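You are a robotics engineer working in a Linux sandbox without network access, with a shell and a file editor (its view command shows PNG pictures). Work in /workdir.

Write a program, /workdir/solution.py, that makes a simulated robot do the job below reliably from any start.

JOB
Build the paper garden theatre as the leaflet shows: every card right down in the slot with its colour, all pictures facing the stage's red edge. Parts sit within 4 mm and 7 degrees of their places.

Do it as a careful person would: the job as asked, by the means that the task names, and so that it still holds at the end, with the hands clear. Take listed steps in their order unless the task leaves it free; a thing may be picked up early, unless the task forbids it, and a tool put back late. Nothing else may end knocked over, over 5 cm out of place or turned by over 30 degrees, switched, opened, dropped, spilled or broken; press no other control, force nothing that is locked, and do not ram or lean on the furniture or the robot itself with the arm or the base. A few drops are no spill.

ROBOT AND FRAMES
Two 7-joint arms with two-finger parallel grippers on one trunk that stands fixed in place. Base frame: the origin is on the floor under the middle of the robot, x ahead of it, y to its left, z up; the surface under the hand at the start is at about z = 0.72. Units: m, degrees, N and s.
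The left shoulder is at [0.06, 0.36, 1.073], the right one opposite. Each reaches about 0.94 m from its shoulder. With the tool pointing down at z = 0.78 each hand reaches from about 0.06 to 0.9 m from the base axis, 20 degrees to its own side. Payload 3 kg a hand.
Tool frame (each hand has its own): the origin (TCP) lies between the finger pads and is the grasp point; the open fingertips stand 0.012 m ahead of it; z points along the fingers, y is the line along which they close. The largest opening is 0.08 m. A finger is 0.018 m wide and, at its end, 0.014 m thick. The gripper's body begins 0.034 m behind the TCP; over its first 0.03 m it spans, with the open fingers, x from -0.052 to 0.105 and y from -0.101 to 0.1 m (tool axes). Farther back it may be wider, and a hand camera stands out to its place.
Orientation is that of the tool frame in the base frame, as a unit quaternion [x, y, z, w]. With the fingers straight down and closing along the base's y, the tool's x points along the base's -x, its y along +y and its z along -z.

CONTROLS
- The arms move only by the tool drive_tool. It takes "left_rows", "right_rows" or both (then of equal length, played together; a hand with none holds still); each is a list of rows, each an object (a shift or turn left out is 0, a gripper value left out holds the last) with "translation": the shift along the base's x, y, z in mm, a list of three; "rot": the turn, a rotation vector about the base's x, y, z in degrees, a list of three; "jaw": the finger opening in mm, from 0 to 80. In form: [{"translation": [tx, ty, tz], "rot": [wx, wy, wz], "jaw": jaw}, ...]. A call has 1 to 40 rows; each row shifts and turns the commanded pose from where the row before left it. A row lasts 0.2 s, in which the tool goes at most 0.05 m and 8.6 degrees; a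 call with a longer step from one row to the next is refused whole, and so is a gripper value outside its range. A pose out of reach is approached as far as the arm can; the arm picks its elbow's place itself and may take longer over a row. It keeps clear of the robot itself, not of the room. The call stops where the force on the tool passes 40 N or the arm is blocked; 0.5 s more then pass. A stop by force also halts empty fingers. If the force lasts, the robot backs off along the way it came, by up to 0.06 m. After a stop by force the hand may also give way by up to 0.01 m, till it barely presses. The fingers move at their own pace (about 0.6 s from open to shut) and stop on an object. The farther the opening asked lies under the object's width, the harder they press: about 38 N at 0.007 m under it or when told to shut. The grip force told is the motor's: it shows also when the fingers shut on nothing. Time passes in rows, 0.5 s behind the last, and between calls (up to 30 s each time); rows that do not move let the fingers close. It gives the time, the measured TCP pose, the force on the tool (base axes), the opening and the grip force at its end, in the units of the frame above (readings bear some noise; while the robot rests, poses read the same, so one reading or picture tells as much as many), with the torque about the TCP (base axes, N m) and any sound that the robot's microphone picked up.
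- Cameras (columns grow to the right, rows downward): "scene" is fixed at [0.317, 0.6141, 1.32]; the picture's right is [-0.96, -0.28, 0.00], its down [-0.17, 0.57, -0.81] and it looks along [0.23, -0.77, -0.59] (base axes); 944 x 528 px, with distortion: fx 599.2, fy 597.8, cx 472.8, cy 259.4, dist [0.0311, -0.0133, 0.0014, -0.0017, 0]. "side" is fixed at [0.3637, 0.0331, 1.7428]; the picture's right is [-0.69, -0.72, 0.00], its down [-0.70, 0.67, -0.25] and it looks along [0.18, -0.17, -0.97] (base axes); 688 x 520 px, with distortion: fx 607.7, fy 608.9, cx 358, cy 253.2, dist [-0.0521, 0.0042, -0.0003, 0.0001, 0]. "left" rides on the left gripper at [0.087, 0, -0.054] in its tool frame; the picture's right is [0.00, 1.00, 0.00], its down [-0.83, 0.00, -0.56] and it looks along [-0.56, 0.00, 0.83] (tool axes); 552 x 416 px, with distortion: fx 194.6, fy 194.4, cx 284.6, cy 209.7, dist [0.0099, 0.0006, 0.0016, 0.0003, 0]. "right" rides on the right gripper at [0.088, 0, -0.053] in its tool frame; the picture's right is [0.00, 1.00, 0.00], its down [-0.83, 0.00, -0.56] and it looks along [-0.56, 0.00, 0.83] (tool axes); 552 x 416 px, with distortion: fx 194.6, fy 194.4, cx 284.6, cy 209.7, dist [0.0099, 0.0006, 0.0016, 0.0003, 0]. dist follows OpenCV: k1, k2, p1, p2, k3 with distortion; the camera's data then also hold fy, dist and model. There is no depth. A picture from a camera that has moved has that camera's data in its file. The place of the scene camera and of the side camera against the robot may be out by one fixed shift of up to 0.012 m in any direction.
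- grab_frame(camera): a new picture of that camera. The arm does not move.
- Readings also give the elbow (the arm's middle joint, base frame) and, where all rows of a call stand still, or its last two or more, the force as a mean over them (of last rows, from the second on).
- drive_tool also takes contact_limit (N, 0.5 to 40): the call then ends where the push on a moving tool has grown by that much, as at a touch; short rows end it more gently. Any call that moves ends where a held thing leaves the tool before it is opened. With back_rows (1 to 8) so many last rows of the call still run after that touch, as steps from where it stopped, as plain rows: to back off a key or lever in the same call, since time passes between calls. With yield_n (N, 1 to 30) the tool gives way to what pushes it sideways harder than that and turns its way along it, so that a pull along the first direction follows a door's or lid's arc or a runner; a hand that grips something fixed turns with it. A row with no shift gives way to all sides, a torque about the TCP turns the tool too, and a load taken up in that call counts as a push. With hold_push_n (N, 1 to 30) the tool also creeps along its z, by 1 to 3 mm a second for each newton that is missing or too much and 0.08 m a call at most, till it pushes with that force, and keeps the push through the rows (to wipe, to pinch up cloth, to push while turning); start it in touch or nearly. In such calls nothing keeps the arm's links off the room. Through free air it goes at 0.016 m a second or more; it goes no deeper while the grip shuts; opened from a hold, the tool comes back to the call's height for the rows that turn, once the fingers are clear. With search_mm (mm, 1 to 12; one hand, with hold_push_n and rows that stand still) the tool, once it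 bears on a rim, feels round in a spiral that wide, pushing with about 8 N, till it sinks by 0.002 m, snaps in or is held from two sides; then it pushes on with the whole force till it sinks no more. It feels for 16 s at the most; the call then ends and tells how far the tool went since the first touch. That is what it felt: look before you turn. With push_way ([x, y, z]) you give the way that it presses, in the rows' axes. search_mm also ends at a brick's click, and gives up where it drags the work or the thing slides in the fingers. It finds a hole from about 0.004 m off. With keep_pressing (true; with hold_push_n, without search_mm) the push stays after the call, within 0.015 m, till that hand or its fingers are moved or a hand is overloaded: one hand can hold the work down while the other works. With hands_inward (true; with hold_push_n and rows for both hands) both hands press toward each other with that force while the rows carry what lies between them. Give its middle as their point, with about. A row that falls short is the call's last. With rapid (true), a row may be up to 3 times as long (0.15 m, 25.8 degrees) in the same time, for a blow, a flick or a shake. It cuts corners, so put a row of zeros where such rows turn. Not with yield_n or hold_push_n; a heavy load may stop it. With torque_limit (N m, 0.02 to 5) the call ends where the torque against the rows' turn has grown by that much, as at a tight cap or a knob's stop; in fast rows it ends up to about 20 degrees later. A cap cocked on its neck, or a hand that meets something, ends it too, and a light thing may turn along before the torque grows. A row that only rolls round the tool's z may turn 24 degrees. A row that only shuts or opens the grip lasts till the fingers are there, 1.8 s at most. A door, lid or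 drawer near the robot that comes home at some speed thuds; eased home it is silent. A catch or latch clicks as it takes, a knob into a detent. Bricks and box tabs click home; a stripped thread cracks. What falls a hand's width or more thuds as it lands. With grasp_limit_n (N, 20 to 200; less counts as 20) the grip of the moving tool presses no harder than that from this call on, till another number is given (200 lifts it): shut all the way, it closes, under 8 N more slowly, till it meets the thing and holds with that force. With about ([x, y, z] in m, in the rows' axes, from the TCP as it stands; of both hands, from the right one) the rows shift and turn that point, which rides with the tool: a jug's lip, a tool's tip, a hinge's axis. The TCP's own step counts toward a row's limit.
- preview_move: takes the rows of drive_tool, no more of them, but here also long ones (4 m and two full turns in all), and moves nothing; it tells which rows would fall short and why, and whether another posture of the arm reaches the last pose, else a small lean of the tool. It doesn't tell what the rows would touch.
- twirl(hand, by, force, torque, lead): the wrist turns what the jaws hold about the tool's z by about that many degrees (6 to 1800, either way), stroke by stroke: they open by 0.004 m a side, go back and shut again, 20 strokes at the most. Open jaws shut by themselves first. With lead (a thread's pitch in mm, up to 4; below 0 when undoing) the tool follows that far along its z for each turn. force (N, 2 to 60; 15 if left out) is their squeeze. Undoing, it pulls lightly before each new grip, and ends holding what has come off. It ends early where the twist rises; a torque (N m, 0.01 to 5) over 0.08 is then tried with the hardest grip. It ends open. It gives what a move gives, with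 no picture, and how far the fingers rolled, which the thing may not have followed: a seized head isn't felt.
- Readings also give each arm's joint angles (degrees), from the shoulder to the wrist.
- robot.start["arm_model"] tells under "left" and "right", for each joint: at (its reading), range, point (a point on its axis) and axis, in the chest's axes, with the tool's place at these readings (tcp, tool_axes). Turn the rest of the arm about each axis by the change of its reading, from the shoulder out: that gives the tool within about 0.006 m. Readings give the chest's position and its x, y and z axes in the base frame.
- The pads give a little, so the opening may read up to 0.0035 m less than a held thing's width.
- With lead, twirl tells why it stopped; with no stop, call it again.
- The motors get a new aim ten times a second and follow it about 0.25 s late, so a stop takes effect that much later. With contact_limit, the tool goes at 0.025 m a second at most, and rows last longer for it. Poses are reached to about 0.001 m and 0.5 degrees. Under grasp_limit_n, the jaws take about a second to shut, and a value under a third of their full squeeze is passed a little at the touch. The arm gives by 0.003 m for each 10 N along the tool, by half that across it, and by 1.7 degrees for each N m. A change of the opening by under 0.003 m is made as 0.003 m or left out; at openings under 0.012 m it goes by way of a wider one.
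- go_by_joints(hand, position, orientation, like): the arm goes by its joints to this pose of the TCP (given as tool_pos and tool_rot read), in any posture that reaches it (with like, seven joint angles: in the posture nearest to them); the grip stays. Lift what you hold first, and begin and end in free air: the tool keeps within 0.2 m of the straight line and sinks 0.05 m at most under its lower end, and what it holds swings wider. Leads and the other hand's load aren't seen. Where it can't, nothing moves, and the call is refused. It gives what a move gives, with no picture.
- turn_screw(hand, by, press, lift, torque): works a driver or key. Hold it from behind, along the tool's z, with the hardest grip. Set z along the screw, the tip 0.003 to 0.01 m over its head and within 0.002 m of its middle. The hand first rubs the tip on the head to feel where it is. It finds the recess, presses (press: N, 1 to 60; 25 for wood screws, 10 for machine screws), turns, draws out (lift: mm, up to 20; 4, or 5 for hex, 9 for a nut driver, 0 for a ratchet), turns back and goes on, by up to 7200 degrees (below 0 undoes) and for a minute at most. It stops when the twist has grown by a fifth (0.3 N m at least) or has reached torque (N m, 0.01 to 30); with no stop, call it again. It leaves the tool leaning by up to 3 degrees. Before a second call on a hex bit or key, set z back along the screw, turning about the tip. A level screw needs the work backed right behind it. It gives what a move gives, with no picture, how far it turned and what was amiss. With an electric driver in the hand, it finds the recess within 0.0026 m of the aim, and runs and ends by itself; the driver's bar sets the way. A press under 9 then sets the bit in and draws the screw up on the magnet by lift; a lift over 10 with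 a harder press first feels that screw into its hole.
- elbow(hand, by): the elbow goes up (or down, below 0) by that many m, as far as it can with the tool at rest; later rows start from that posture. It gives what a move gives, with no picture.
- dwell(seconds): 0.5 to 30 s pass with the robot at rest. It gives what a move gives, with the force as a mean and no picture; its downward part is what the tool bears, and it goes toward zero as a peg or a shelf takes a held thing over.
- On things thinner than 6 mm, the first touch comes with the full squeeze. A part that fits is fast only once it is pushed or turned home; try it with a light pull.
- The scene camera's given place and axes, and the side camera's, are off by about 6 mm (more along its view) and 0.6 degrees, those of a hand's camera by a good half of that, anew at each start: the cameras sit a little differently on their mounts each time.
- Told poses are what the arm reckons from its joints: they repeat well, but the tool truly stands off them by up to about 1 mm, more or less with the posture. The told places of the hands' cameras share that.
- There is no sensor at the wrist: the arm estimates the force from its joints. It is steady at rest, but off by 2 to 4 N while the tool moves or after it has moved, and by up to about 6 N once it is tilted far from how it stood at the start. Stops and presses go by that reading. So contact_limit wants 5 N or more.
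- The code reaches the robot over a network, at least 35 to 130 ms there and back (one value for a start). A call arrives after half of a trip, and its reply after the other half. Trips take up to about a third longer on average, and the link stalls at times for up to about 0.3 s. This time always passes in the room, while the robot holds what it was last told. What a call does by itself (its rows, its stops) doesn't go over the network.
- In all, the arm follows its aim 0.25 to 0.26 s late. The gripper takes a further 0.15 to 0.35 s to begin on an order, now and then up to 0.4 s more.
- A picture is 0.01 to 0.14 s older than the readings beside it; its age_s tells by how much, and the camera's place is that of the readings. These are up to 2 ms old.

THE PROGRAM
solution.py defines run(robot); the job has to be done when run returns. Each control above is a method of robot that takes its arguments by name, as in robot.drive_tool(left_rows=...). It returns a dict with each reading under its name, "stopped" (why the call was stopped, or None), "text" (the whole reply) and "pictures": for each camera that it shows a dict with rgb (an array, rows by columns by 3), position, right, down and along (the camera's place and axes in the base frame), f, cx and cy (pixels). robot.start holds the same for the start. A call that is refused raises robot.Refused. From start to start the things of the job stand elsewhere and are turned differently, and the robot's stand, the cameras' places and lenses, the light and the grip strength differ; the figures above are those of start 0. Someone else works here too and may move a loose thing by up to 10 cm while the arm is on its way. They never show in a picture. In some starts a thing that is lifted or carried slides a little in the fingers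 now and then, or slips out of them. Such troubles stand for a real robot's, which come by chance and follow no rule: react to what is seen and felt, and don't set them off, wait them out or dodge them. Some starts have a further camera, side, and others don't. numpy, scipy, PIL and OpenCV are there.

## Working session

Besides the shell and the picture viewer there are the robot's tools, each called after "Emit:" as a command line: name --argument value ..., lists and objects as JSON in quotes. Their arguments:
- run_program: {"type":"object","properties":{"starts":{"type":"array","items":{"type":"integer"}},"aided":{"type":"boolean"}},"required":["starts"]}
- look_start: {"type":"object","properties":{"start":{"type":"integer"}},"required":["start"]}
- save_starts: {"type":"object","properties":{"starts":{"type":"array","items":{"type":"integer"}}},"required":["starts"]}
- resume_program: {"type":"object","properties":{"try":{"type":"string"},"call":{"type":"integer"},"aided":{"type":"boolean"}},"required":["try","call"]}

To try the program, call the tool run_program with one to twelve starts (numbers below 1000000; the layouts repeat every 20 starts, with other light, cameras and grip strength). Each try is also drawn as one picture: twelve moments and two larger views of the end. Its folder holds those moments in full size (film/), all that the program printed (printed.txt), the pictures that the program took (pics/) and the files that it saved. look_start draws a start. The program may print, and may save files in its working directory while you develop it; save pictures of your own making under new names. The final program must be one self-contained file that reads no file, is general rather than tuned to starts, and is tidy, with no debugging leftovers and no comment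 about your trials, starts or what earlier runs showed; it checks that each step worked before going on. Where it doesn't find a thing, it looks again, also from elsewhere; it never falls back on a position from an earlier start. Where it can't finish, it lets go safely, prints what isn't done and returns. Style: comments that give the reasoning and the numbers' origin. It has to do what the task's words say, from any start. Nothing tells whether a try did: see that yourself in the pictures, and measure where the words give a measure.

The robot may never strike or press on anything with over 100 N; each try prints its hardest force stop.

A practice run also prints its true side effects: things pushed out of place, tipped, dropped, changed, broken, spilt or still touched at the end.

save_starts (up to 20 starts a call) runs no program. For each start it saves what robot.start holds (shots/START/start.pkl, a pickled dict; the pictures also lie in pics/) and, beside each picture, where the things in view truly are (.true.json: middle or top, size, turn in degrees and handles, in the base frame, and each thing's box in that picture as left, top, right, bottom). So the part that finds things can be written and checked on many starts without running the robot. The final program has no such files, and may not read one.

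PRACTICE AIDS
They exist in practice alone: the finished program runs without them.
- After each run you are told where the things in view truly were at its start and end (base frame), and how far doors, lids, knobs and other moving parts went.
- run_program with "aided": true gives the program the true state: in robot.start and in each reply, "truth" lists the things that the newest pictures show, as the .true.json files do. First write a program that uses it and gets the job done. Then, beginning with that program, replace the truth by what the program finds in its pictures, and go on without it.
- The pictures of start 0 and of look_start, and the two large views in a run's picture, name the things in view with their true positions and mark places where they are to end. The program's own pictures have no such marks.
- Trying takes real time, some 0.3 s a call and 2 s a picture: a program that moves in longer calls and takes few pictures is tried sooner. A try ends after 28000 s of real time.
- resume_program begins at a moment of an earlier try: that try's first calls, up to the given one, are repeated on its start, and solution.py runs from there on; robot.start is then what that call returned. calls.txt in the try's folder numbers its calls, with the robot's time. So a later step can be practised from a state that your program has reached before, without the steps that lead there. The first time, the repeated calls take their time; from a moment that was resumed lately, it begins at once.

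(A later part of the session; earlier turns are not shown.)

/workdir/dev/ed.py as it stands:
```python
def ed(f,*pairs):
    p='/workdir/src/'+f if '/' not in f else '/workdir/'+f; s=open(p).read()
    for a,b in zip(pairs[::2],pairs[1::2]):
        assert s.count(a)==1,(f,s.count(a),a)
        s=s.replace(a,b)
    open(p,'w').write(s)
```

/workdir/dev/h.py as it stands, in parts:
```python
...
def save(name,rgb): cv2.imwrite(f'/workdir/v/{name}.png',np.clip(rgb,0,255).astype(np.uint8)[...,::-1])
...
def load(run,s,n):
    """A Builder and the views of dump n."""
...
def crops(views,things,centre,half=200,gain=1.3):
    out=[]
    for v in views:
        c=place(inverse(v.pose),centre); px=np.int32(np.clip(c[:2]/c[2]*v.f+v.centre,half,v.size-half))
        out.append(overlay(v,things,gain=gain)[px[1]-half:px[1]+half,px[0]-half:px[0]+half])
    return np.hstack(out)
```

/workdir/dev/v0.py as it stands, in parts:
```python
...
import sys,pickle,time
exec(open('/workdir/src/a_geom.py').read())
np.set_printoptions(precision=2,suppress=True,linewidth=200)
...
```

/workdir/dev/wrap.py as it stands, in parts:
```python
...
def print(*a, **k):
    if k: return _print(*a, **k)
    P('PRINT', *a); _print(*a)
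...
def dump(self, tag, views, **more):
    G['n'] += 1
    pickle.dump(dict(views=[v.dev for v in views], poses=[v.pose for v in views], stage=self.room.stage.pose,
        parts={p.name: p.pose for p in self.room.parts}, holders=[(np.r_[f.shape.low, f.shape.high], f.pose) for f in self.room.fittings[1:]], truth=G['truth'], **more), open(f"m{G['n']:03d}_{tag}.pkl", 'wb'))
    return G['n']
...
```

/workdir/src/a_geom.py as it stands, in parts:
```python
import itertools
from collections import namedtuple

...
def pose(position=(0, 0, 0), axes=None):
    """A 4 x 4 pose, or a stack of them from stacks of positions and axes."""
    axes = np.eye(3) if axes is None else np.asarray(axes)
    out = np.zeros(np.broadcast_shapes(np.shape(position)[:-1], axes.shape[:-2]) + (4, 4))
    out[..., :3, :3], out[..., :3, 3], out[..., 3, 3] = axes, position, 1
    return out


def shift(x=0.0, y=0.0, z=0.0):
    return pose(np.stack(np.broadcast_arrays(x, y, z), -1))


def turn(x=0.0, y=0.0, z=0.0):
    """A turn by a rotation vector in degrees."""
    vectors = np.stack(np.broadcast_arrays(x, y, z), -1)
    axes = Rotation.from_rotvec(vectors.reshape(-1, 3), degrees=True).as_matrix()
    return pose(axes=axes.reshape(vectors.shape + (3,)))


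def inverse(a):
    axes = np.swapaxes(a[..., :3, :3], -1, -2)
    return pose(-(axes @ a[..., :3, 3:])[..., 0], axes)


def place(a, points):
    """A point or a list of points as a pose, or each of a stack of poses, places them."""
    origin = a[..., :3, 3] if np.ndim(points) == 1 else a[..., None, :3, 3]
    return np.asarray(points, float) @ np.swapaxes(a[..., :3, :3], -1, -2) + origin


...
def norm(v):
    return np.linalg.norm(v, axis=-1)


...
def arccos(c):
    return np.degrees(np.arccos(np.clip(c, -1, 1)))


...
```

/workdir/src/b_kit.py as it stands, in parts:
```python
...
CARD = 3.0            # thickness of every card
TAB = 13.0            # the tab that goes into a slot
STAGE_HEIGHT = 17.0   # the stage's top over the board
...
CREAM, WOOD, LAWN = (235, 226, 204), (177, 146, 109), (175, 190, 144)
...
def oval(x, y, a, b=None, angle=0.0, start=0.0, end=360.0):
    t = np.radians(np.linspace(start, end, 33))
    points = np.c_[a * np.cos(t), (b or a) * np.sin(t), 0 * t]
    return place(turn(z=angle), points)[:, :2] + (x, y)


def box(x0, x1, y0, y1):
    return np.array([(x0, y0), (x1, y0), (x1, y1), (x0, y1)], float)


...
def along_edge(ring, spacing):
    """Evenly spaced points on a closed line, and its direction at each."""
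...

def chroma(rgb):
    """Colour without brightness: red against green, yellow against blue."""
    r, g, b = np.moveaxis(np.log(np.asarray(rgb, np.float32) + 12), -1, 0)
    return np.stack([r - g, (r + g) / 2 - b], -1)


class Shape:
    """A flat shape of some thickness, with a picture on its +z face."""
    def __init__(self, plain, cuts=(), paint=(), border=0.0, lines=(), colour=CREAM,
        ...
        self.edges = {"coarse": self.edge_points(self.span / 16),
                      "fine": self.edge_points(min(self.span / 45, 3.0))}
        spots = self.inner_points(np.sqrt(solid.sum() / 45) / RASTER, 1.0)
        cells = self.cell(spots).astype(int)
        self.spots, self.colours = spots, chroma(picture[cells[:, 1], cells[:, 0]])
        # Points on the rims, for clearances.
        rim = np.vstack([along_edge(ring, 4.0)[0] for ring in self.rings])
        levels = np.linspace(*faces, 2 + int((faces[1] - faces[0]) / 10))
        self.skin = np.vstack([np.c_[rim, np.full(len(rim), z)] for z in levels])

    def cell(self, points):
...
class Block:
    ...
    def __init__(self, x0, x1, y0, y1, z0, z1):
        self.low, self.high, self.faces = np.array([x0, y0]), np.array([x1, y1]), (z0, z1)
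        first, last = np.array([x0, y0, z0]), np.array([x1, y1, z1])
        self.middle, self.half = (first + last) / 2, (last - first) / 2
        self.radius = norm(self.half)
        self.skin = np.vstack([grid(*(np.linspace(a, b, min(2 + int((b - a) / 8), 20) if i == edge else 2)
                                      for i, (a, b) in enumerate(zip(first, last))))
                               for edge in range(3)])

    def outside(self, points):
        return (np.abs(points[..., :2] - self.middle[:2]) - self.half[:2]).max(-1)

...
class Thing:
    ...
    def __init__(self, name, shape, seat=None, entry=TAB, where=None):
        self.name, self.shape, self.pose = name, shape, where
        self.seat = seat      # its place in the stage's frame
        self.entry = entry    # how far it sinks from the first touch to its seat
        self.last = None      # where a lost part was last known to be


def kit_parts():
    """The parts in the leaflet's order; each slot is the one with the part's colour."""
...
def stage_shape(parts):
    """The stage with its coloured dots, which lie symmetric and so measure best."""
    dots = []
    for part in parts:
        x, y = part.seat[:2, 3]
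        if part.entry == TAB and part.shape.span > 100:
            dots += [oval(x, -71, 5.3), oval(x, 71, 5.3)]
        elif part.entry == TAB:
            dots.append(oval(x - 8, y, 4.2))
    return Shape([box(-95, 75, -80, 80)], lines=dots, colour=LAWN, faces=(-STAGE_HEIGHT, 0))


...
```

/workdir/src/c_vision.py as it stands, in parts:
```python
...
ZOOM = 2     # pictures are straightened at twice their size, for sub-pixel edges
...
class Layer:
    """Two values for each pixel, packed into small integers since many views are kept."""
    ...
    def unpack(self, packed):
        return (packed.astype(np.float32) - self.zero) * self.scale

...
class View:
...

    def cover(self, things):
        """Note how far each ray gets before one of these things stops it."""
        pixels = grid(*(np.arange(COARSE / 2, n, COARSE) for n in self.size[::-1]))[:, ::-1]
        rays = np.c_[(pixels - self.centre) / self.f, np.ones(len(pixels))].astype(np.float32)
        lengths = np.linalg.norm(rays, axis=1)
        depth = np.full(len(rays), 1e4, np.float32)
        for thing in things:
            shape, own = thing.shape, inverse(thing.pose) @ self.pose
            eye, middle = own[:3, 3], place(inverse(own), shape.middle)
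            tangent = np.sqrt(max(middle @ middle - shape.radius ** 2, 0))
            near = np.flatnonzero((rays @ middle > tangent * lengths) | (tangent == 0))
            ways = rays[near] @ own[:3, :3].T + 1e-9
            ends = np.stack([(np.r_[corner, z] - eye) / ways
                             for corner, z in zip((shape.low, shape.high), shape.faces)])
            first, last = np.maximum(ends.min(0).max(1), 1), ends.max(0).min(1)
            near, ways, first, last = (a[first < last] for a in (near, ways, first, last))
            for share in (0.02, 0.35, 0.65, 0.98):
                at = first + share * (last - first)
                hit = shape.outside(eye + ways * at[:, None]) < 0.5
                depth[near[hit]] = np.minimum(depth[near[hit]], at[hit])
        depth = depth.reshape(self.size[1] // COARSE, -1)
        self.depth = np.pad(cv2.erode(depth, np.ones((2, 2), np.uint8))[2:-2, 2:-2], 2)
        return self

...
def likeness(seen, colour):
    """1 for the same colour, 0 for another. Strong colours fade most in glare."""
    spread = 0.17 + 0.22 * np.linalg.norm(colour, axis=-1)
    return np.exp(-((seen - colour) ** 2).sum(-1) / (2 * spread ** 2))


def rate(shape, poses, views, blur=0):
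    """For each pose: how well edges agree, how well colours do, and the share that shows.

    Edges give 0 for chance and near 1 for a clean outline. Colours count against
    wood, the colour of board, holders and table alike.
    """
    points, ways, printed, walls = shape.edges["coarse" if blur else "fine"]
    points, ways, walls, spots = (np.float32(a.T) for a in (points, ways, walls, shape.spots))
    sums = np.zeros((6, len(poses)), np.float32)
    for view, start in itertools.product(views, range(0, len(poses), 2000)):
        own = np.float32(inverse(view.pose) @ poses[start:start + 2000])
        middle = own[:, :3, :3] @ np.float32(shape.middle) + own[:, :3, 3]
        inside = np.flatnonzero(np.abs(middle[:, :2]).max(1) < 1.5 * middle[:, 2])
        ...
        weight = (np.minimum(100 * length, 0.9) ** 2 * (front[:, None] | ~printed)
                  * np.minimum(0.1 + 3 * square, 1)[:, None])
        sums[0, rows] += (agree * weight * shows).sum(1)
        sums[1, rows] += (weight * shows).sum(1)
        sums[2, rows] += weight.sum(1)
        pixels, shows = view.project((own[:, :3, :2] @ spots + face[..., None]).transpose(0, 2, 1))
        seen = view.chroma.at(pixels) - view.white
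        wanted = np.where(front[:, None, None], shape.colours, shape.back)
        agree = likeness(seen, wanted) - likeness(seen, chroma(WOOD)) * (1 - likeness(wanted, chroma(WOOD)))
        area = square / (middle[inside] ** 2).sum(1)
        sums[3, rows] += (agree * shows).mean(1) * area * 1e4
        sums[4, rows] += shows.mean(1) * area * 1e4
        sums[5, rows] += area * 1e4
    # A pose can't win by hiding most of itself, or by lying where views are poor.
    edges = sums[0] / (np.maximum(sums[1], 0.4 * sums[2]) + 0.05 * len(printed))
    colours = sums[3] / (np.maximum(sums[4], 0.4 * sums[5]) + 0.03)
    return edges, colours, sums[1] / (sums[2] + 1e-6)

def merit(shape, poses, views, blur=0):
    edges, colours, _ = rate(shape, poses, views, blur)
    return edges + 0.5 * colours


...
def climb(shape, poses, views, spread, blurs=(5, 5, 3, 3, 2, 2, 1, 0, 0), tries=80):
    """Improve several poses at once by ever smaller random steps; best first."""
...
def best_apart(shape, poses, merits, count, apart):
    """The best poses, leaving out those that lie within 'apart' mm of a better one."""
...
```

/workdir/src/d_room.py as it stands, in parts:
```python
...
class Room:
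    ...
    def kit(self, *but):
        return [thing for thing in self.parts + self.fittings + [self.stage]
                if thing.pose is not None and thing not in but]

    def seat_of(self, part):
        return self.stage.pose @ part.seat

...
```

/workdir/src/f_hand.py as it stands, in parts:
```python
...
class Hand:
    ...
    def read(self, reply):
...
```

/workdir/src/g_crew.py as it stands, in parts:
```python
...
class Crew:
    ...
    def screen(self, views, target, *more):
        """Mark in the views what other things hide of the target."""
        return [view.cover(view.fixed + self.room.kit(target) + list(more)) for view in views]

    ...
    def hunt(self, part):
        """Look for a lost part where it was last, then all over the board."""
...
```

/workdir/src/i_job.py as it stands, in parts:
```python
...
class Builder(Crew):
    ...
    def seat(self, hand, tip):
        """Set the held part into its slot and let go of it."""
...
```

```bash
cd /workdir; cat dev/t11.py; cat > dev/t16.py <<'E'
exec(open('dev/h.py').read())
import re
# hunt cases: first measure with 6 views after a loss
for d in sorted(glob.glob('runs/01[478]_*')):
    run,s=int(d[5:8]),int(d.split('start')[1]); seen=set()
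    fs=sorted(glob.glob(d+'/m*_measure.pkl'))
    for i,f in enumerate(fs):
        D=pickle.load(open(f,'rb'))
        if len(D['views'])==6 and D['part'] not in seen and 'truth' in D and (run,s)!=(17,14) or (run,s,D['part'],len(D['views']))==(17,14,'bird',6) and 'bird' not in seen:
            seen.add(D['part']); key=D['part'].split()[-1]
            T=[t for t in D['truth'] if key in t['name']]
            if not T: print(run,s,f[-15:-12],D['part'],'no truth'); continue
            c=place(D['guess'],[0,30,0]); t=min(T,key=lambda t:norm(1000*np.array(t['centre'])-c))
            print(run,s,f[-15:-12],D['part'],place(inverse(D['stage']),1000*np.array(t['centre'])).round(),t['yaw'],t['tilt'],t['foot_top_z'],D['out'] is not None and place(inverse(D['stage'])@D['out'],[p for p in kit_parts() if p.name==D['part']][0].shape.middle).round())
print(T[0])
E
python3 dev/t16.py
```

```text
exec(open('dev/h.py').read())
class R: start=pickle.load(open('shots/0/start.pkl','rb'))
B=Builder(R); parts=B.room.parts
for s in map(int,sys.argv[1:]):
    S=true_stage(s); B.room.stage.pose=None; B.room.set_stage(S)
    for p in parts: p.pose=home(p.name,S); B.room.add_holder(p)
    o=''; t=time.time()
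    for p in parts:
        try:
            r=B.route(p)
            o+=p.name[:4]+':'+'>'.join(f"{h.hand.name[0]}({h.grip[0,3]:.0f},{h.grip[1,3]:.0f},{np.degrees(np.arctan2(h.grip[0,2],-h.grip[1,2])):.0f}{'+' if h.grip[2,1]>0 else '-'})"+(f't{h.tip:.0f}' if h.tip else '') for h in r.holds)+(f'T{r.tip:.0f}' if r.tip else '')+' '
        except Trouble as e: o+=p.name+':NONE '
        p.pose=B.room.seat_of(p)
    print(s,OFF[s],round(time.time()-t),o,flush=True)
17 1 035 watering can [ -68. -346.    4.] -90.0 0 [0.726, 0.767] [-143. -143.   19.]
17 1 052 gate [ -24. -114.   -2.] 90.0 90 [0.726, 0.758] [27. -5.  3.]
17 1 062 green arch [-35. 199.  38.] -90.0 0 [0.726, 0.839] [-66. 200.  52.]
17 1 076 pink arch [-35. 199.  37.] -90.0 0 [0.726, 0.839] [-35. 199.  39.]
17 1 083 right comb [-31. 314.  -3.] 0.0 0 [0.726, 0.758] [-29. 334.  -2.]
17 14 014 bird [ -68. -208.    9.] -90.0 0 [0.726, 0.781] [ -7. -29.  26.]
17 2 011 bird [  -2. -123.   -0.] -85.0 65 [0.718, 0.77] [60. -9. 12.]
17 2 037 watering can [ -71. -241.   -0.] -90.0 54 [0.718, 0.769] False
17 2 060 green arch [-92. 200.  38.] -90.0 0 [0.726, 0.839] False
17 3 031 daisy [ -67. -108.   12.] -92.0 31 [0.722, 0.79] [-29.  -2.   9.]
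17 3 040 toadstool [ -70. -139.    6.] -90.0 0 [0.726, 0.773] False
17 3 056 gate [  -8. -161.    5.] -90.0 0 [0.726, 0.772] [-33.  -8.   9.]
17 3 088 left comb [-28. 332.  -9.] 0.0 118 [0.726, 0.744] [-27. 332.  -8.]
17 8 011 bird [ -46. -171.   10.] -90.0 0 [0.726, 0.781] [ 32. -23.  17.]
17 8 019 butterfly [ -59. -245.   13.] -90.0 0 [0.726, 0.787] False
17 8 025 lupin [-133. -318.   15.] -89.0 0 [0.726, 0.789] [-133. -318.   15.]
17 8 032 tulip [ -78. -181.  -16.] 91.0 90 [0.726, 0.729] [ -78. -179.  -15.]
17 8 043 toadstool [-78.  44.  10.] -90.0 0 [0.73, 0.777] [-33. -35.   6.]
17 8 066 purple arch [-150.  199.   38.] -90.0 0 [0.726, 0.839] [-149.  199.   38.]
17 9 029 tulip [ -90. -178.  -16.] -89.0 90 [0.726, 0.729] [ -90. -177.  -15.]
17 9 032 daisy [-133. -249.   14.] -89.0 0 [0.726, 0.788] [-133. -248.   14.]
17 9 055 backdrop [ 83. 197.  38.] -90.0 0 [0.726, 0.839] [ 82. 199.  40.]
17 9 070 purple arch [30. -1. 42.] -90.0 0 [0.73, 0.843] False
17 9 082 pink arch [-13. 182.   3.] -148.0 82 [0.736, 0.761] [-13. 183.   5.]
17 9 094 right comb [-29. 314.  -3.] 0.0 0 [0.726, 0.758] [-21. 220.  -5.]
18 100 043 rose [-45. -85.   9.] 90.0 148 [0.72, 0.786] [-27.  -1.  12.]
18 103 053 backdrop [-103.  -11.   17.] -86.0 55 [0.726, 0.794] [-104.   -9.   17.]
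18 118 013 bird [ -71. -228.   -1.] 73.0 93 [0.726, 0.76] [ -70. -228.   -1.]
{'name': 'card bird', 'centre': [0.69, -0.298, 0.743], 'size': [0.032, 0.003, 0.055], 'yaw': 73.0, 'tilt': 93, 'foot_top_z': [0.726, 0.76]}
```

```bash
cd /workdir; cat > dev/t17.py <<'E'
exec(open('dev/h.py').read())
# true poses for the hunt cases -> dev/cases.pkl
def true_pose(B,views,part,t):
    sh=part.shape; c=1000*np.array(t['centre']); dice=np.random.default_rng(0); n=60000
    R=Rotation.random(n*6,random_state=1).as_matrix()
    tilt=arccos(R[:,2,1]); R=R[np.abs(tilt-t['tilt'])<4][:n]
    P=pose(c+(0,0,1)+dice.normal(0,1,(len(R),3)),R)@pose(-sh.middle)
    h=best_apart(sh,P,merit(sh,P,views,3),16,4)
    h,m=climb(sh,h,views,np.array([1,1,1,4,4,4]),(3,2,2,1,1,0))
    ok=norm(place(h,sh.middle)-c)<4.5
    return (h[ok][0],m[ok][0]) if ok.any() else (None,0)
if __name__=='__main__':
  cases=pickle.load(open('dev/cases.pkl','rb')) if os.path.exists('dev/cases.pkl') else {}
  ims=[]
  for a in sys.argv[1:]:
    run,s,n=map(int,a.split(':')); B,views,part,D=load(run,s,n); views=B.screen(views[:4],part)
    key=part.name.split()[-1]; c=place(D['guess'],part.shape.middle)
    t=min([t for t in D['truth'] if key in t['name']],key=lambda t:norm(1000*np.array(t['centre'])-c))
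    w,m=true_pose(B,views,part,t)
    if w is None: print(a,'none'); continue
    cases[run,s,n]=w; part.pose=w
    print(a,part.name,'true',round(m,2),[x.round(2).tolist() for x in rate(part.shape,w[None],views)],'found',merit(part.shape,D['guess'][None],views).round(2))
    best=sorted(views,key=lambda v:-rate(part.shape,w[None],[v])[2][0])[:2]
    ims.append(cv2.resize(crops(best,[part],place(w,part.shape.middle),half=110 if part.shape.span<100 else 200),(400,200)))
  pickle.dump(cases,open('dev/cases.pkl','wb'))
  ims+=[ims[0]*0]*(-len(ims)%4); save('a',np.vstack([np.hstack(ims[i:i+4]) for i in range(0,len(ims),4)]))
E
python3 dev/t17.py 17:1:35 17:1:52 17:14:14 17:2:11 17:2:37 17:3:31 17:3:40 17:3:56 17:3:88 17:8:11 17:8:19 17:8:32 17:9:29 17:9:82 18:100:43 18:103:53 18:118:13
```

```text
17:1:35 watering can true 0.94 [[0.6700000166893005], [0.5299999713897705], [0.8999999761581421]] found [0.57]
17:1:52 gate true 0.91 [[0.6499999761581421], [0.5099999904632568], [0.75]] found [0.48]
17:14:14 bird true 0.84 [[0.6399999856948853], [0.4000000059604645], [0.8999999761581421]] found [0.44]
17:2:11 bird true 0.93 [[0.699999988079071], [0.46000000834465027], [0.75]] found [0.52]
17:2:37 watering can true 1.02 [[0.7099999785423279], [0.6399999856948853], [1.0]] found [0.47]
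17:3:31 daisy true 0.75 [[0.6299999952316284], [0.23999999463558197], [0.6499999761581421]] found [0.61]
17:3:40 toadstool true 0.91 [[0.6700000166893005], [0.47999998927116394], [0.8899999856948853]] found [0.43]
17:3:56 gate true 0.81 [[0.5799999833106995], [0.4699999988079071], [0.9200000166893005]] found [0.56]
17:3:88 left comb true 1.09 [[0.7300000190734863], [0.7200000286102295], [0.9599999785423279]] found [1.05]
17:8:11 bird true 0.84 [[0.6100000143051147], [0.4699999988079071], [0.6899999976158142]] found [0.44]
17:8:19 butterfly true 0.74 [[0.5299999713897705], [0.4300000071525574], [1.0]] found [0.4]
17:8:32 tulip true 1.02 [[0.6600000262260437], [0.7200000286102295], [0.9599999785423279]] found [0.97]
17:9:29 tulip true 1.03 [[0.75], [0.550000011920929], [0.9800000190734863]] found [1.]
17:9:82 pink arch true 0.99 [[0.800000011920929], [0.3700000047683716], [0.9599999785423279]] found [0.89]
18:100:43 rose true 0.79 [[0.5799999833106995], [0.41999998688697815], [0.9399999976158142]] found [0.66]
18:103:53 backdrop true 1.13 [[0.8299999833106995], [0.6200000047683716], [0.699999988079071]] found [1.12]
18:118:13 bird true 0.76 [[0.6100000143051147], [0.30000001192092896], [0.9800000190734863]] found [0.74]
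```

View /workdir/v/a.png

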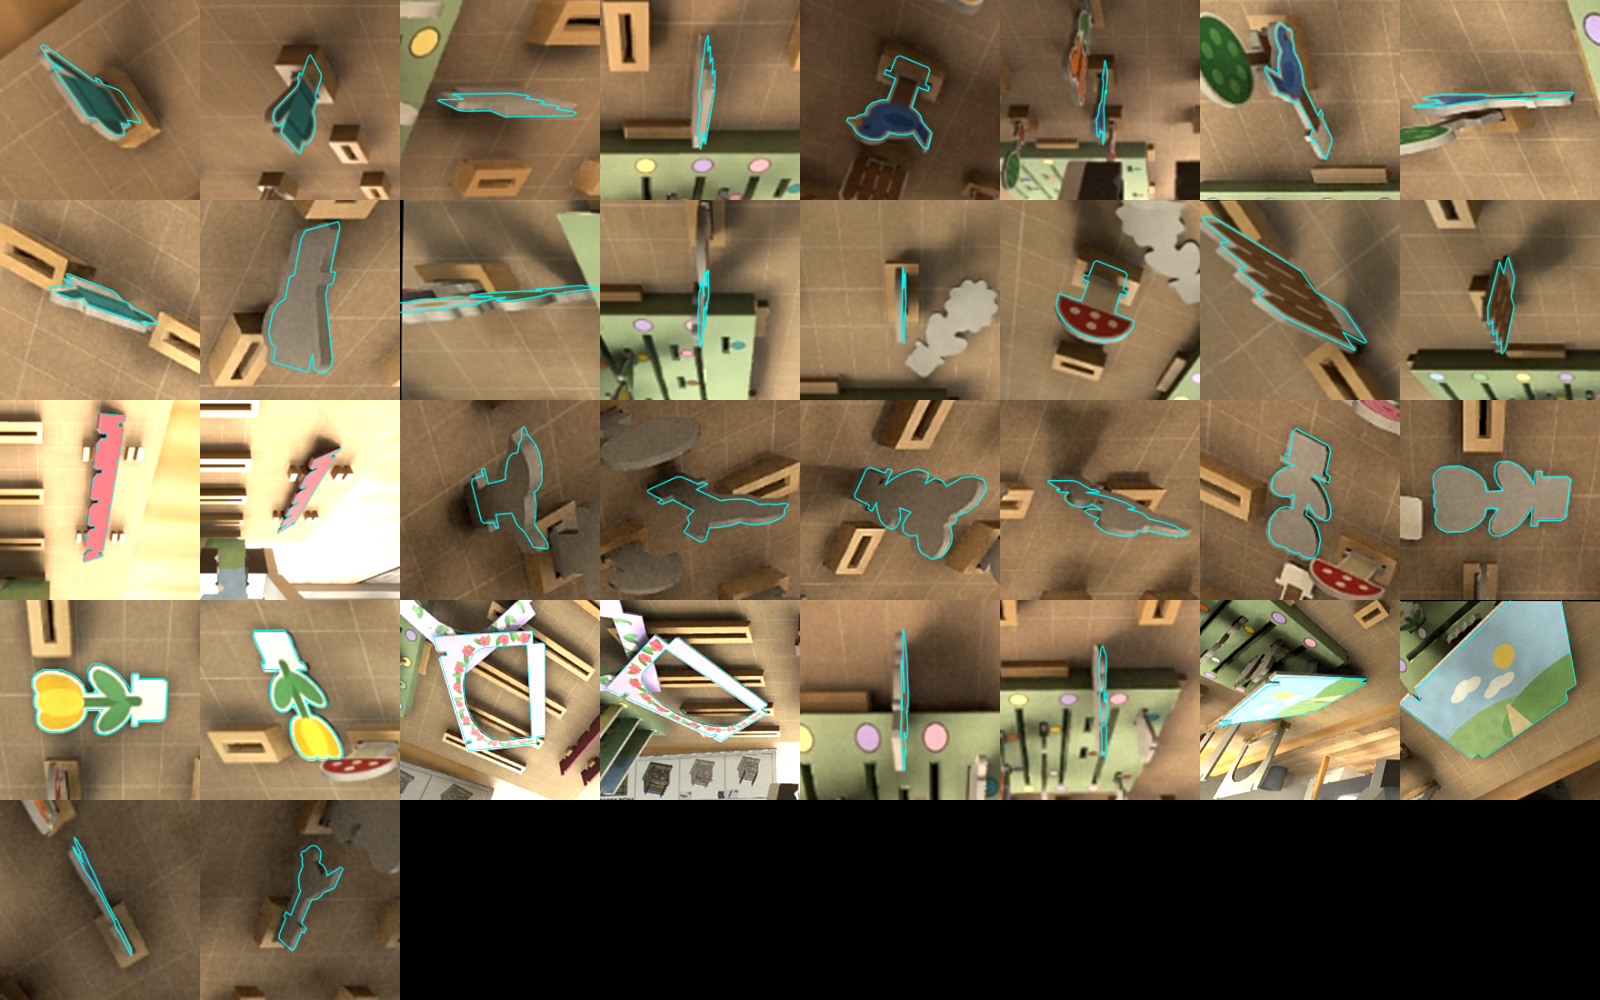

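```bash
cd /workdir; python3 - <<'E'
exec(open('dev/ed.py').read())
ed('b_kit.py','''        self.skin = np.vstack([np.c_[rim, np.full(len(rim), z)] for z in levels])
''','''        self.skin = np.vstack([at_level(rim, z) for z in levels])
        self.wires = ([at_level(ring, z) for ring in self.rings for z in faces]
                      + [at_level(line, faces[1]) for line in lines])
''','''def chroma(rgb):''','''def at_level(points, z=0.0):
    return np.c_[points, np.full(len(points), z)]


def chroma(rgb):''','''                               for edge in range(3)])
''','''                               for edge in range(3)])
        self.wires = [at_level(box(x0, x1, y0, y1), z) for z in (z0, (z0 + z1) / 2, z1)] + [
            at_level(box(x0, x1, z0, z1), y)[:, [0, 2, 1]] for y in (y0, y1)]
''','''    dots = []
    for part in parts:
        x, y = part.seat[:2, 3]
        if part.entry == TAB and part.shape.span > 100:
            dots += [oval(x, -71, 5.3), oval(x, 71, 5.3)]
        elif part.entry == TAB:
            dots.append(oval(x - 8, y, 4.2))
    return Shape([box(-95, 75, -80, 80)], lines=dots, colour=LAWN, faces=(-STAGE_HEIGHT, 0))
''','''    dots, slots = [], []
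    for part in parts[:15]:
        x, y = part.seat[:2, 3]
        dots += [oval(x - 8, y, 4.2)] if part.small else [oval(x, -71, 5.3), oval(x, 71, 5.3)]
        half = 9 if part.small else 61
        slots.append(at_level(box(x - 2, x + 2, y - half, y + half)))
    shape = Shape([box(-95, 75, -80, 80)], lines=dots, colour=LAWN, faces=(-STAGE_HEIGHT, 0))
    shape.wires += slots
    return shape
''','''        self.last = None      # where a lost part was last known to be
''','''        self.last = None      # where a lost part was last known to be
        self.small = shape.radius < 50
''')
ed('c_vision.py','''    def cover(self, things):''','''    def without(self, things):
        """The same view with the edges of these things wiped out, so that what is new stands out."""
        kept = np.ones(self.size[::-1], np.uint8)
        for thing in things:
            for wire in thing.shape.wires:
                points = place(inverse(self.pose) @ thing.pose, wire)
                if points[:, 2].min() > 25:
                    cv2.polylines(kept, [np.int32(points[:, :2] / points[:, 2:] * self.f + self.centre)],
                                  True, 0, 3 * ZOOM)
        view = copy.copy(self)
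        view.ways = {0: Layer(self.ways[0].unpack(self.ways[0].packed) * kept[..., None], 1.0)}
        return view

    def cover(self, things):''','''        agree = likeness(seen, wanted) - likeness(seen, chroma(WOOD)) * (1 - likeness(wanted, chroma(WOOD)))
''','''        agree = likeness(seen, wanted) - np.maximum(*(likeness(seen, ground) * (1 - likeness(wanted, ground))
                                                      for ground in chroma([WOOD, LAWN])))
''','''Colours count against
    wood, the colour of board, holders and table alike.''','''Colours count against
    the grounds: the stage's green, and the wood of board, holders and table.''')
ed('a_geom.py','import itertools\n','import copy\nimport itertools\n')
E
cat > dev/hunt.py <<'E'
def ground_heights(room, part, corner):
    heights = np.zeros((400, 400), np.float32)
    outlines = [place(thing.pose, thing.shape.skin) for thing in room.kit(part) + room.furniture[:2]]
    for points in sorted(outlines, key=lambda points: points[:, 2].max()):
        cv2.fillConvexPoly(heights, cv2.convexHull(np.int32((points[:, :2] - corner) / 2)), float(points[:, 2].max()))
    return heights

def fallen_poses(room, part, spots, yaw, dice, heights, corner):
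    shape, count = part.shape, len(spots)
    rim = at_level(np.vstack([along_edge(shape.rings[-1], shape.span / 8)[0], shape.spots[::3]]))
    kind = dice.choice(5, count, p=(0.25, 0.15, 0.2, 0.1, 0.3))
    slope = np.choose(kind, (0, dice.uniform(3, 30, count), dice.uniform(30, 90, count), 90, 90))
    yaws = np.where(kind == 4, dice.normal(yaw, 6, count), dice.uniform(0, 360, count))
    poses = (shift(*spots.T) @ turn(z=yaws) @ turn(x=slope) @ turn(z=dice.uniform(0, 360, count))
             @ turn(y=[0, 180])[dice.integers(2, size=count)] @ pose(-shape.middle))
    points = place(poses, rim)
    cells = np.int32((points[..., :2] - corner) / 2).clip(0, 399)
    poses[:, 2, 3] += (heights[cells[..., 1], cells[..., 0]] - points[..., 2]).max(1) + CARD / 2
    return poses

def spot(B, part, centre, views, rounds=int(os.environ.get('R',16)), count=10000):
    room, shape, dice = B.room, part.shape, np.random.default_rng(1)
    fresh = [view.without(room.kit(part)) for view in views]
    corner = centre[:2] - 400; heights = ground_heights(room, part, corner)
    poses, merits = np.zeros((0, 4, 4)), np.zeros(0)
    blur = int(os.environ.get('BL',5))
    for i in range(rounds):
        if i < rounds // 3 or i % 3 == 0:
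            spots = centre[:2] + dice.normal(0, 55, (count, 2))
        else:
            spots = place(poses[dice.integers(300, size=count)], shape.middle)[:, :2] + dice.normal(0, shape.span / 8, (count, 2))
        new = fallen_poses(room, part, spots, 90, dice, heights, corner)
        poses, merits = np.r_[poses, new], np.r_[merits, merit(shape, new, fresh, blur)]
        best = np.argsort(-merits)[:3000]; poses, merits = poses[best], merits[best]
    poses = best_apart(shape, poses, merits, 400, shape.span / 12)
    spread = np.array([4, 4, 4, 8, 8, 8])
    poses, merits = climb(shape, poses, fresh, spread, (5, 4, 3), 30)
    slots = np.array([room.seat_of(part)] + [thing.pose for thing in room.fittings[1:]])
    slots = best_apart(shape, slots, merit(shape, slots, fresh, 3), 3, 1)
    poses = np.r_[best_apart(shape, poses, merits, 40, shape.span / 12), slots]
    return climb(shape, poses, fresh, spread * 0.7, (4, 3, 3, 2, 2, 1, 1, 0))
E
cat > dev/t18.py <<'E'
exec(open('dev/h.py').read()); exec(open('dev/hunt.py').read())
cases=pickle.load(open('dev/cases.pkl','rb'))
for k,((run,s,n),w) in enumerate(cases.items()):
    if k%2!=int(sys.argv[1]): continue
    B,views,part,D=load(run,s,n); views=B.screen(views[:4],part); t=time.time()
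    c=place(w,part.shape.middle)+(25,-20,0)
    h,m=spot(B,part,c,views); sh=part.shape
    d=norm(place(h,sh.skin[::5])-place(w,sh.skin[::5])).max(1); d2=norm(place(h@turn(y=180),sh.skin[::5])-place(w,sh.skin[::5])).max(1)
    far=norm(place(h,sh.middle)-place(w,sh.middle))>sh.span/3
    print(run,s,n,part.name,f'top {m[0]:.2f} off {d[0]:.0f} flip {d2[0]:.0f} rank',np.argmax(d<5) if (d<5).any() else None,f'true {merit(sh,w[None],[v.without(B.room.kit(part)) for v in views])[0]:.2f} far {m[far].max() if far.any() else 0:.2f} t{time.time()-t:.0f}',flush=True)
E
export OMP_NUM_THREADS=1; (python3 dev/t18.py 0 & python3 dev/t18.py 1; wait)
```

```text
17 1 52 gate top 0.74 off 221 flip 227 rank None true 0.78 far 0.74 t6
17 1 35 watering can top 0.84 off 1 flip 32 rank 0 true 0.82 far 0.35 t9
17 2 11 bird top 0.89 off 190 flip 197 rank None true 0.61 far 0.89 t8
17 14 14 bird top 0.84 off 257 flip 261 rank 40 true 0.70 far 0.84 t8
17 3 31 daisy top 0.79 off 304 flip 310 rank None true 0.65 far 0.79 t9
17 2 37 watering can top 0.94 off 0 flip 31 rank 0 true 0.94 far 0.89 t7
17 3 56 gate top 0.85 off 228 flip 232 rank None true 0.66 far 0.85 t7
17 3 40 toadstool top 0.80 off 1 flip 32 rank 0 true 0.81 far 0.77 t7
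17 8 11 bird top 0.85 off 255 flip 254 rank None true 0.77 far 0.85 t7
17 3 88 left comb top 0.99 off 152 flip 2 rank 2 true 1.00 far 0.66 t8
17 8 32 tulip top 0.97 off 1 flip 26 rank 0 true 0.99 far 0.75 t9
17 8 19 butterfly top 0.71 off 293 flip 301 rank None true 0.67 far 0.71 t8
17 9 82 pink arch top 0.72 off 4 flip 145 rank 0 true 0.74 far 0.56 t9
17 9 29 tulip top 0.98 off 1 flip 26 rank 0 true 0.99 far 0.66 t8
18 103 53 backdrop top 0.77 off 282 flip 299 rank None true 0.84 far 0.77 t5
18 100 43 rose top 0.84 off 236 flip 241 rank None true 0.67 far 0.84 t7
18 118 13 bird top 0.58 off 57 flip 53 rank 2 true 0.54 far 0.52 t9
```

```bash
cd /workdir; cat > dev/t19.py <<'E'
exec(open('dev/h.py').read()); exec(open('dev/hunt.py').read())
cases=pickle.load(open('dev/cases.pkl','rb')); ims=[]
for a in sys.argv[1:]:
    run,s,n=map(int,a.split(':')); w=cases[run,s,n]
    B,views,part,D=load(run,s,n); views=B.screen(views[:4],part)
    h,m=spot(B,part,place(w,part.shape.middle)+(25,-20,0),views); part.pose=h[0]
    print(place(inverse(B.room.stage.pose)@h[0],part.shape.middle),[[round(float(x[0]),2) for x in rate(part.shape,h[:1],[v])] for v in views])
    ims.append(crops(views,[part],place(h[0],part.shape.middle),half=150))
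save('a',np.vstack(ims))
E
python3 dev/t19.py 17:2:11 18:100:43 17:8:19
```

```text
[ 175.19 -124.53  -24.62] [[0.65, 0.32, 0.49], [0.0, 0.0, 0.0], [0.31, -0.07, 1.0], [0.44, 0.48, 1.0]]
[ 162.67 -175.3   -15.41] [[0.0, 0.0, 0.0], [0.0, 0.0, 0.0], [0.4, 0.36, 1.0], [0.57, 0.43, 0.81]]
[ 200.82 -178.95  -18.52] [[0.49, 0.34, 0.86], [0.14, 0.5, 1.0], [0.0, 0.0, 0.0], [0.24, 0.17, 1.0]]
```

View /workdir/v/a.png

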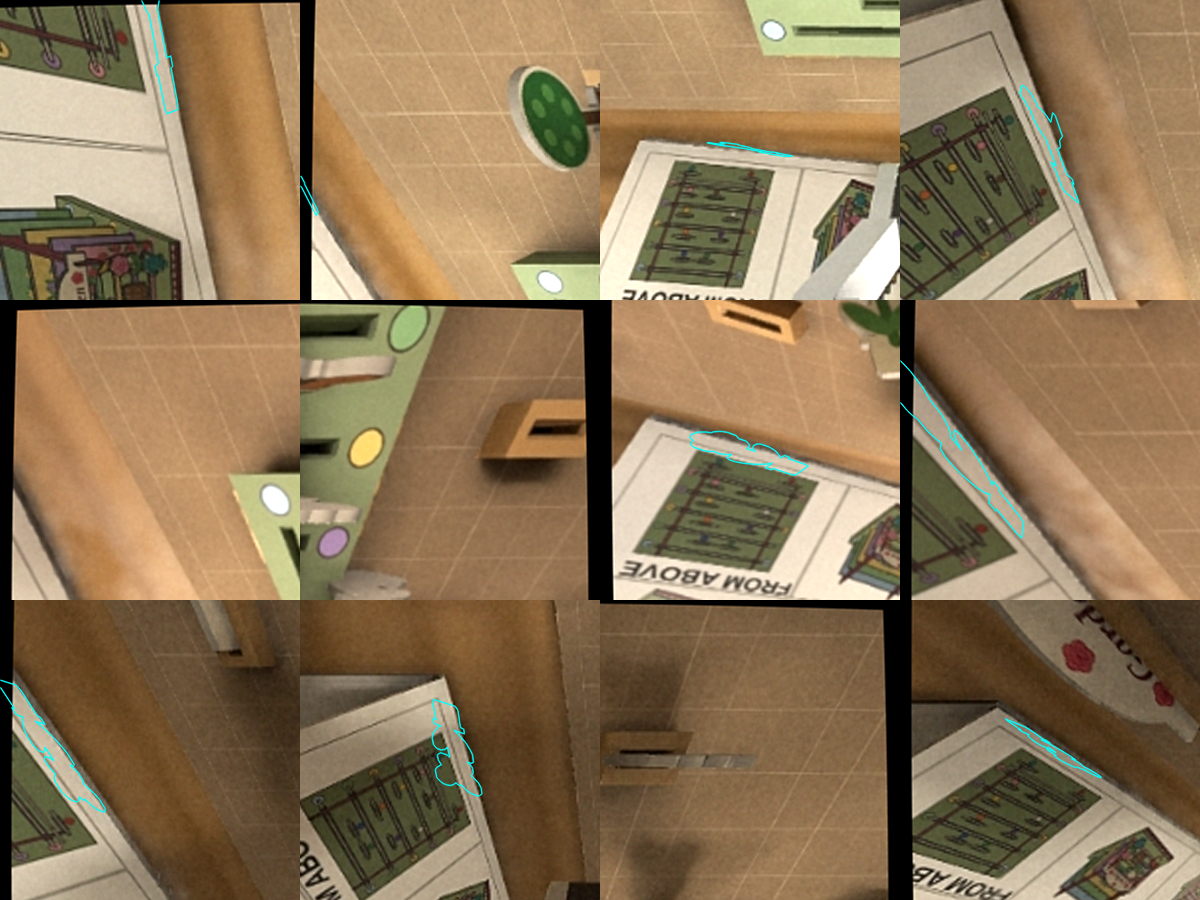

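```bash
cd /workdir; python3 - <<'E'
exec(open('dev/ed.py').read())
ed('dev/hunt.py','''        new = fallen_poses(room, part, spots, 90, dice, heights, corner)
''','''        new = fallen_poses(room, part, spots[norm(spots - centre[:2]) < 130], 90, dice, heights, corner)
''')
ed('dev/t18.py','views=B.screen(views[:4],part)','views=B.screen(views[:4],part,B.room.furniture[2])')
ed('dev/t19.py','views=B.screen(views[:4],part)','views=B.screen(views[:4],part,B.room.furniture[2])')
E
export OMP_NUM_THREADS=1; (python3 dev/t18.py 0 & python3 dev/t18.py 1; wait) | sort
```

```text
17 1 35 watering can top 0.83 off 1 flip 32 rank 0 true 0.82 far 0.48 t9
17 1 52 gate top 0.80 off 1 flip 33 rank 0 true 0.78 far 0.64 t10
17 14 14 bird top 0.69 off 185 flip 186 rank 3 true 0.70 far 0.69 t8
17 2 11 bird top 0.82 off 172 flip 167 rank None true 0.61 far 0.82 t7
17 2 37 watering can top 0.93 off 0 flip 31 rank 0 true 0.94 far 0.63 t8
17 3 31 daisy top 0.63 off 1 flip 28 rank 0 true 0.65 far 0.54 t9
17 3 40 toadstool top 0.80 off 1 flip 32 rank 0 true 0.81 far 0.79 t9
17 3 56 gate top 0.67 off 1 flip 32 rank 0 true 0.66 far 0.53 t10
17 3 88 left comb top 0.99 off 1 flip 152 rank 0 true 1.00 far 0.13 t8
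17 8 11 bird top 0.73 off 1 flip 31 rank 0 true 0.77 far 0.54 t7
17 8 19 butterfly top 0.68 off 1 flip 30 rank 0 true 0.67 far 0.46 t9
17 8 32 tulip top 0.97 off 0 flip 26 rank 0 true 0.99 far 0.72 t9
17 9 29 tulip top 0.98 off 1 flip 26 rank 0 true 0.99 far 0.56 t8
17 9 82 pink arch top 0.67 off 5 flip 145 rank 0 true 0.74 far 0.55 t8
18 100 43 rose top 0.66 off 1 flip 28 rank 0 true 0.67 far 0.56 t9
18 103 53 backdrop top 0.71 off 217 flip 143 rank None true 0.84 far 0.71 t5
18 118 13 bird top 0.58 off 4 flip 31 rank 0 true 0.54 far 0.43 t8
```

```bash
cd /workdir; python3 dev/t19.py 17:2:11 17:3:40 18:103:53 17:14:14
```

```text
[ 158.21 -123.2     4.71] [[0.6, 0.33, 0.46], [0.0, 0.0, 0.0], [0.16, 0.31, 0.74], [0.4, 0.49, 0.63]]
[ -69.38 -138.32    6.39] [[0.19, 0.0, 0.9], [0.57, 0.44, 0.86], [0.59, 0.48, 0.91], [0.24, 0.06, 0.89]]
[ -5.6  -52.67  16.57] [[0.0, 0.0, 0.0], [0.0, 0.0, 0.0], [0.0, 0.0, 0.0], [0.54, 0.29, 0.43]]
[  54.98 -300.78   45.62] [[0.09, -0.0, 0.08], [0.0, 0.0, 0.0], [0.53, 0.48, 0.87], [0.21, -0.07, 1.0]]
```

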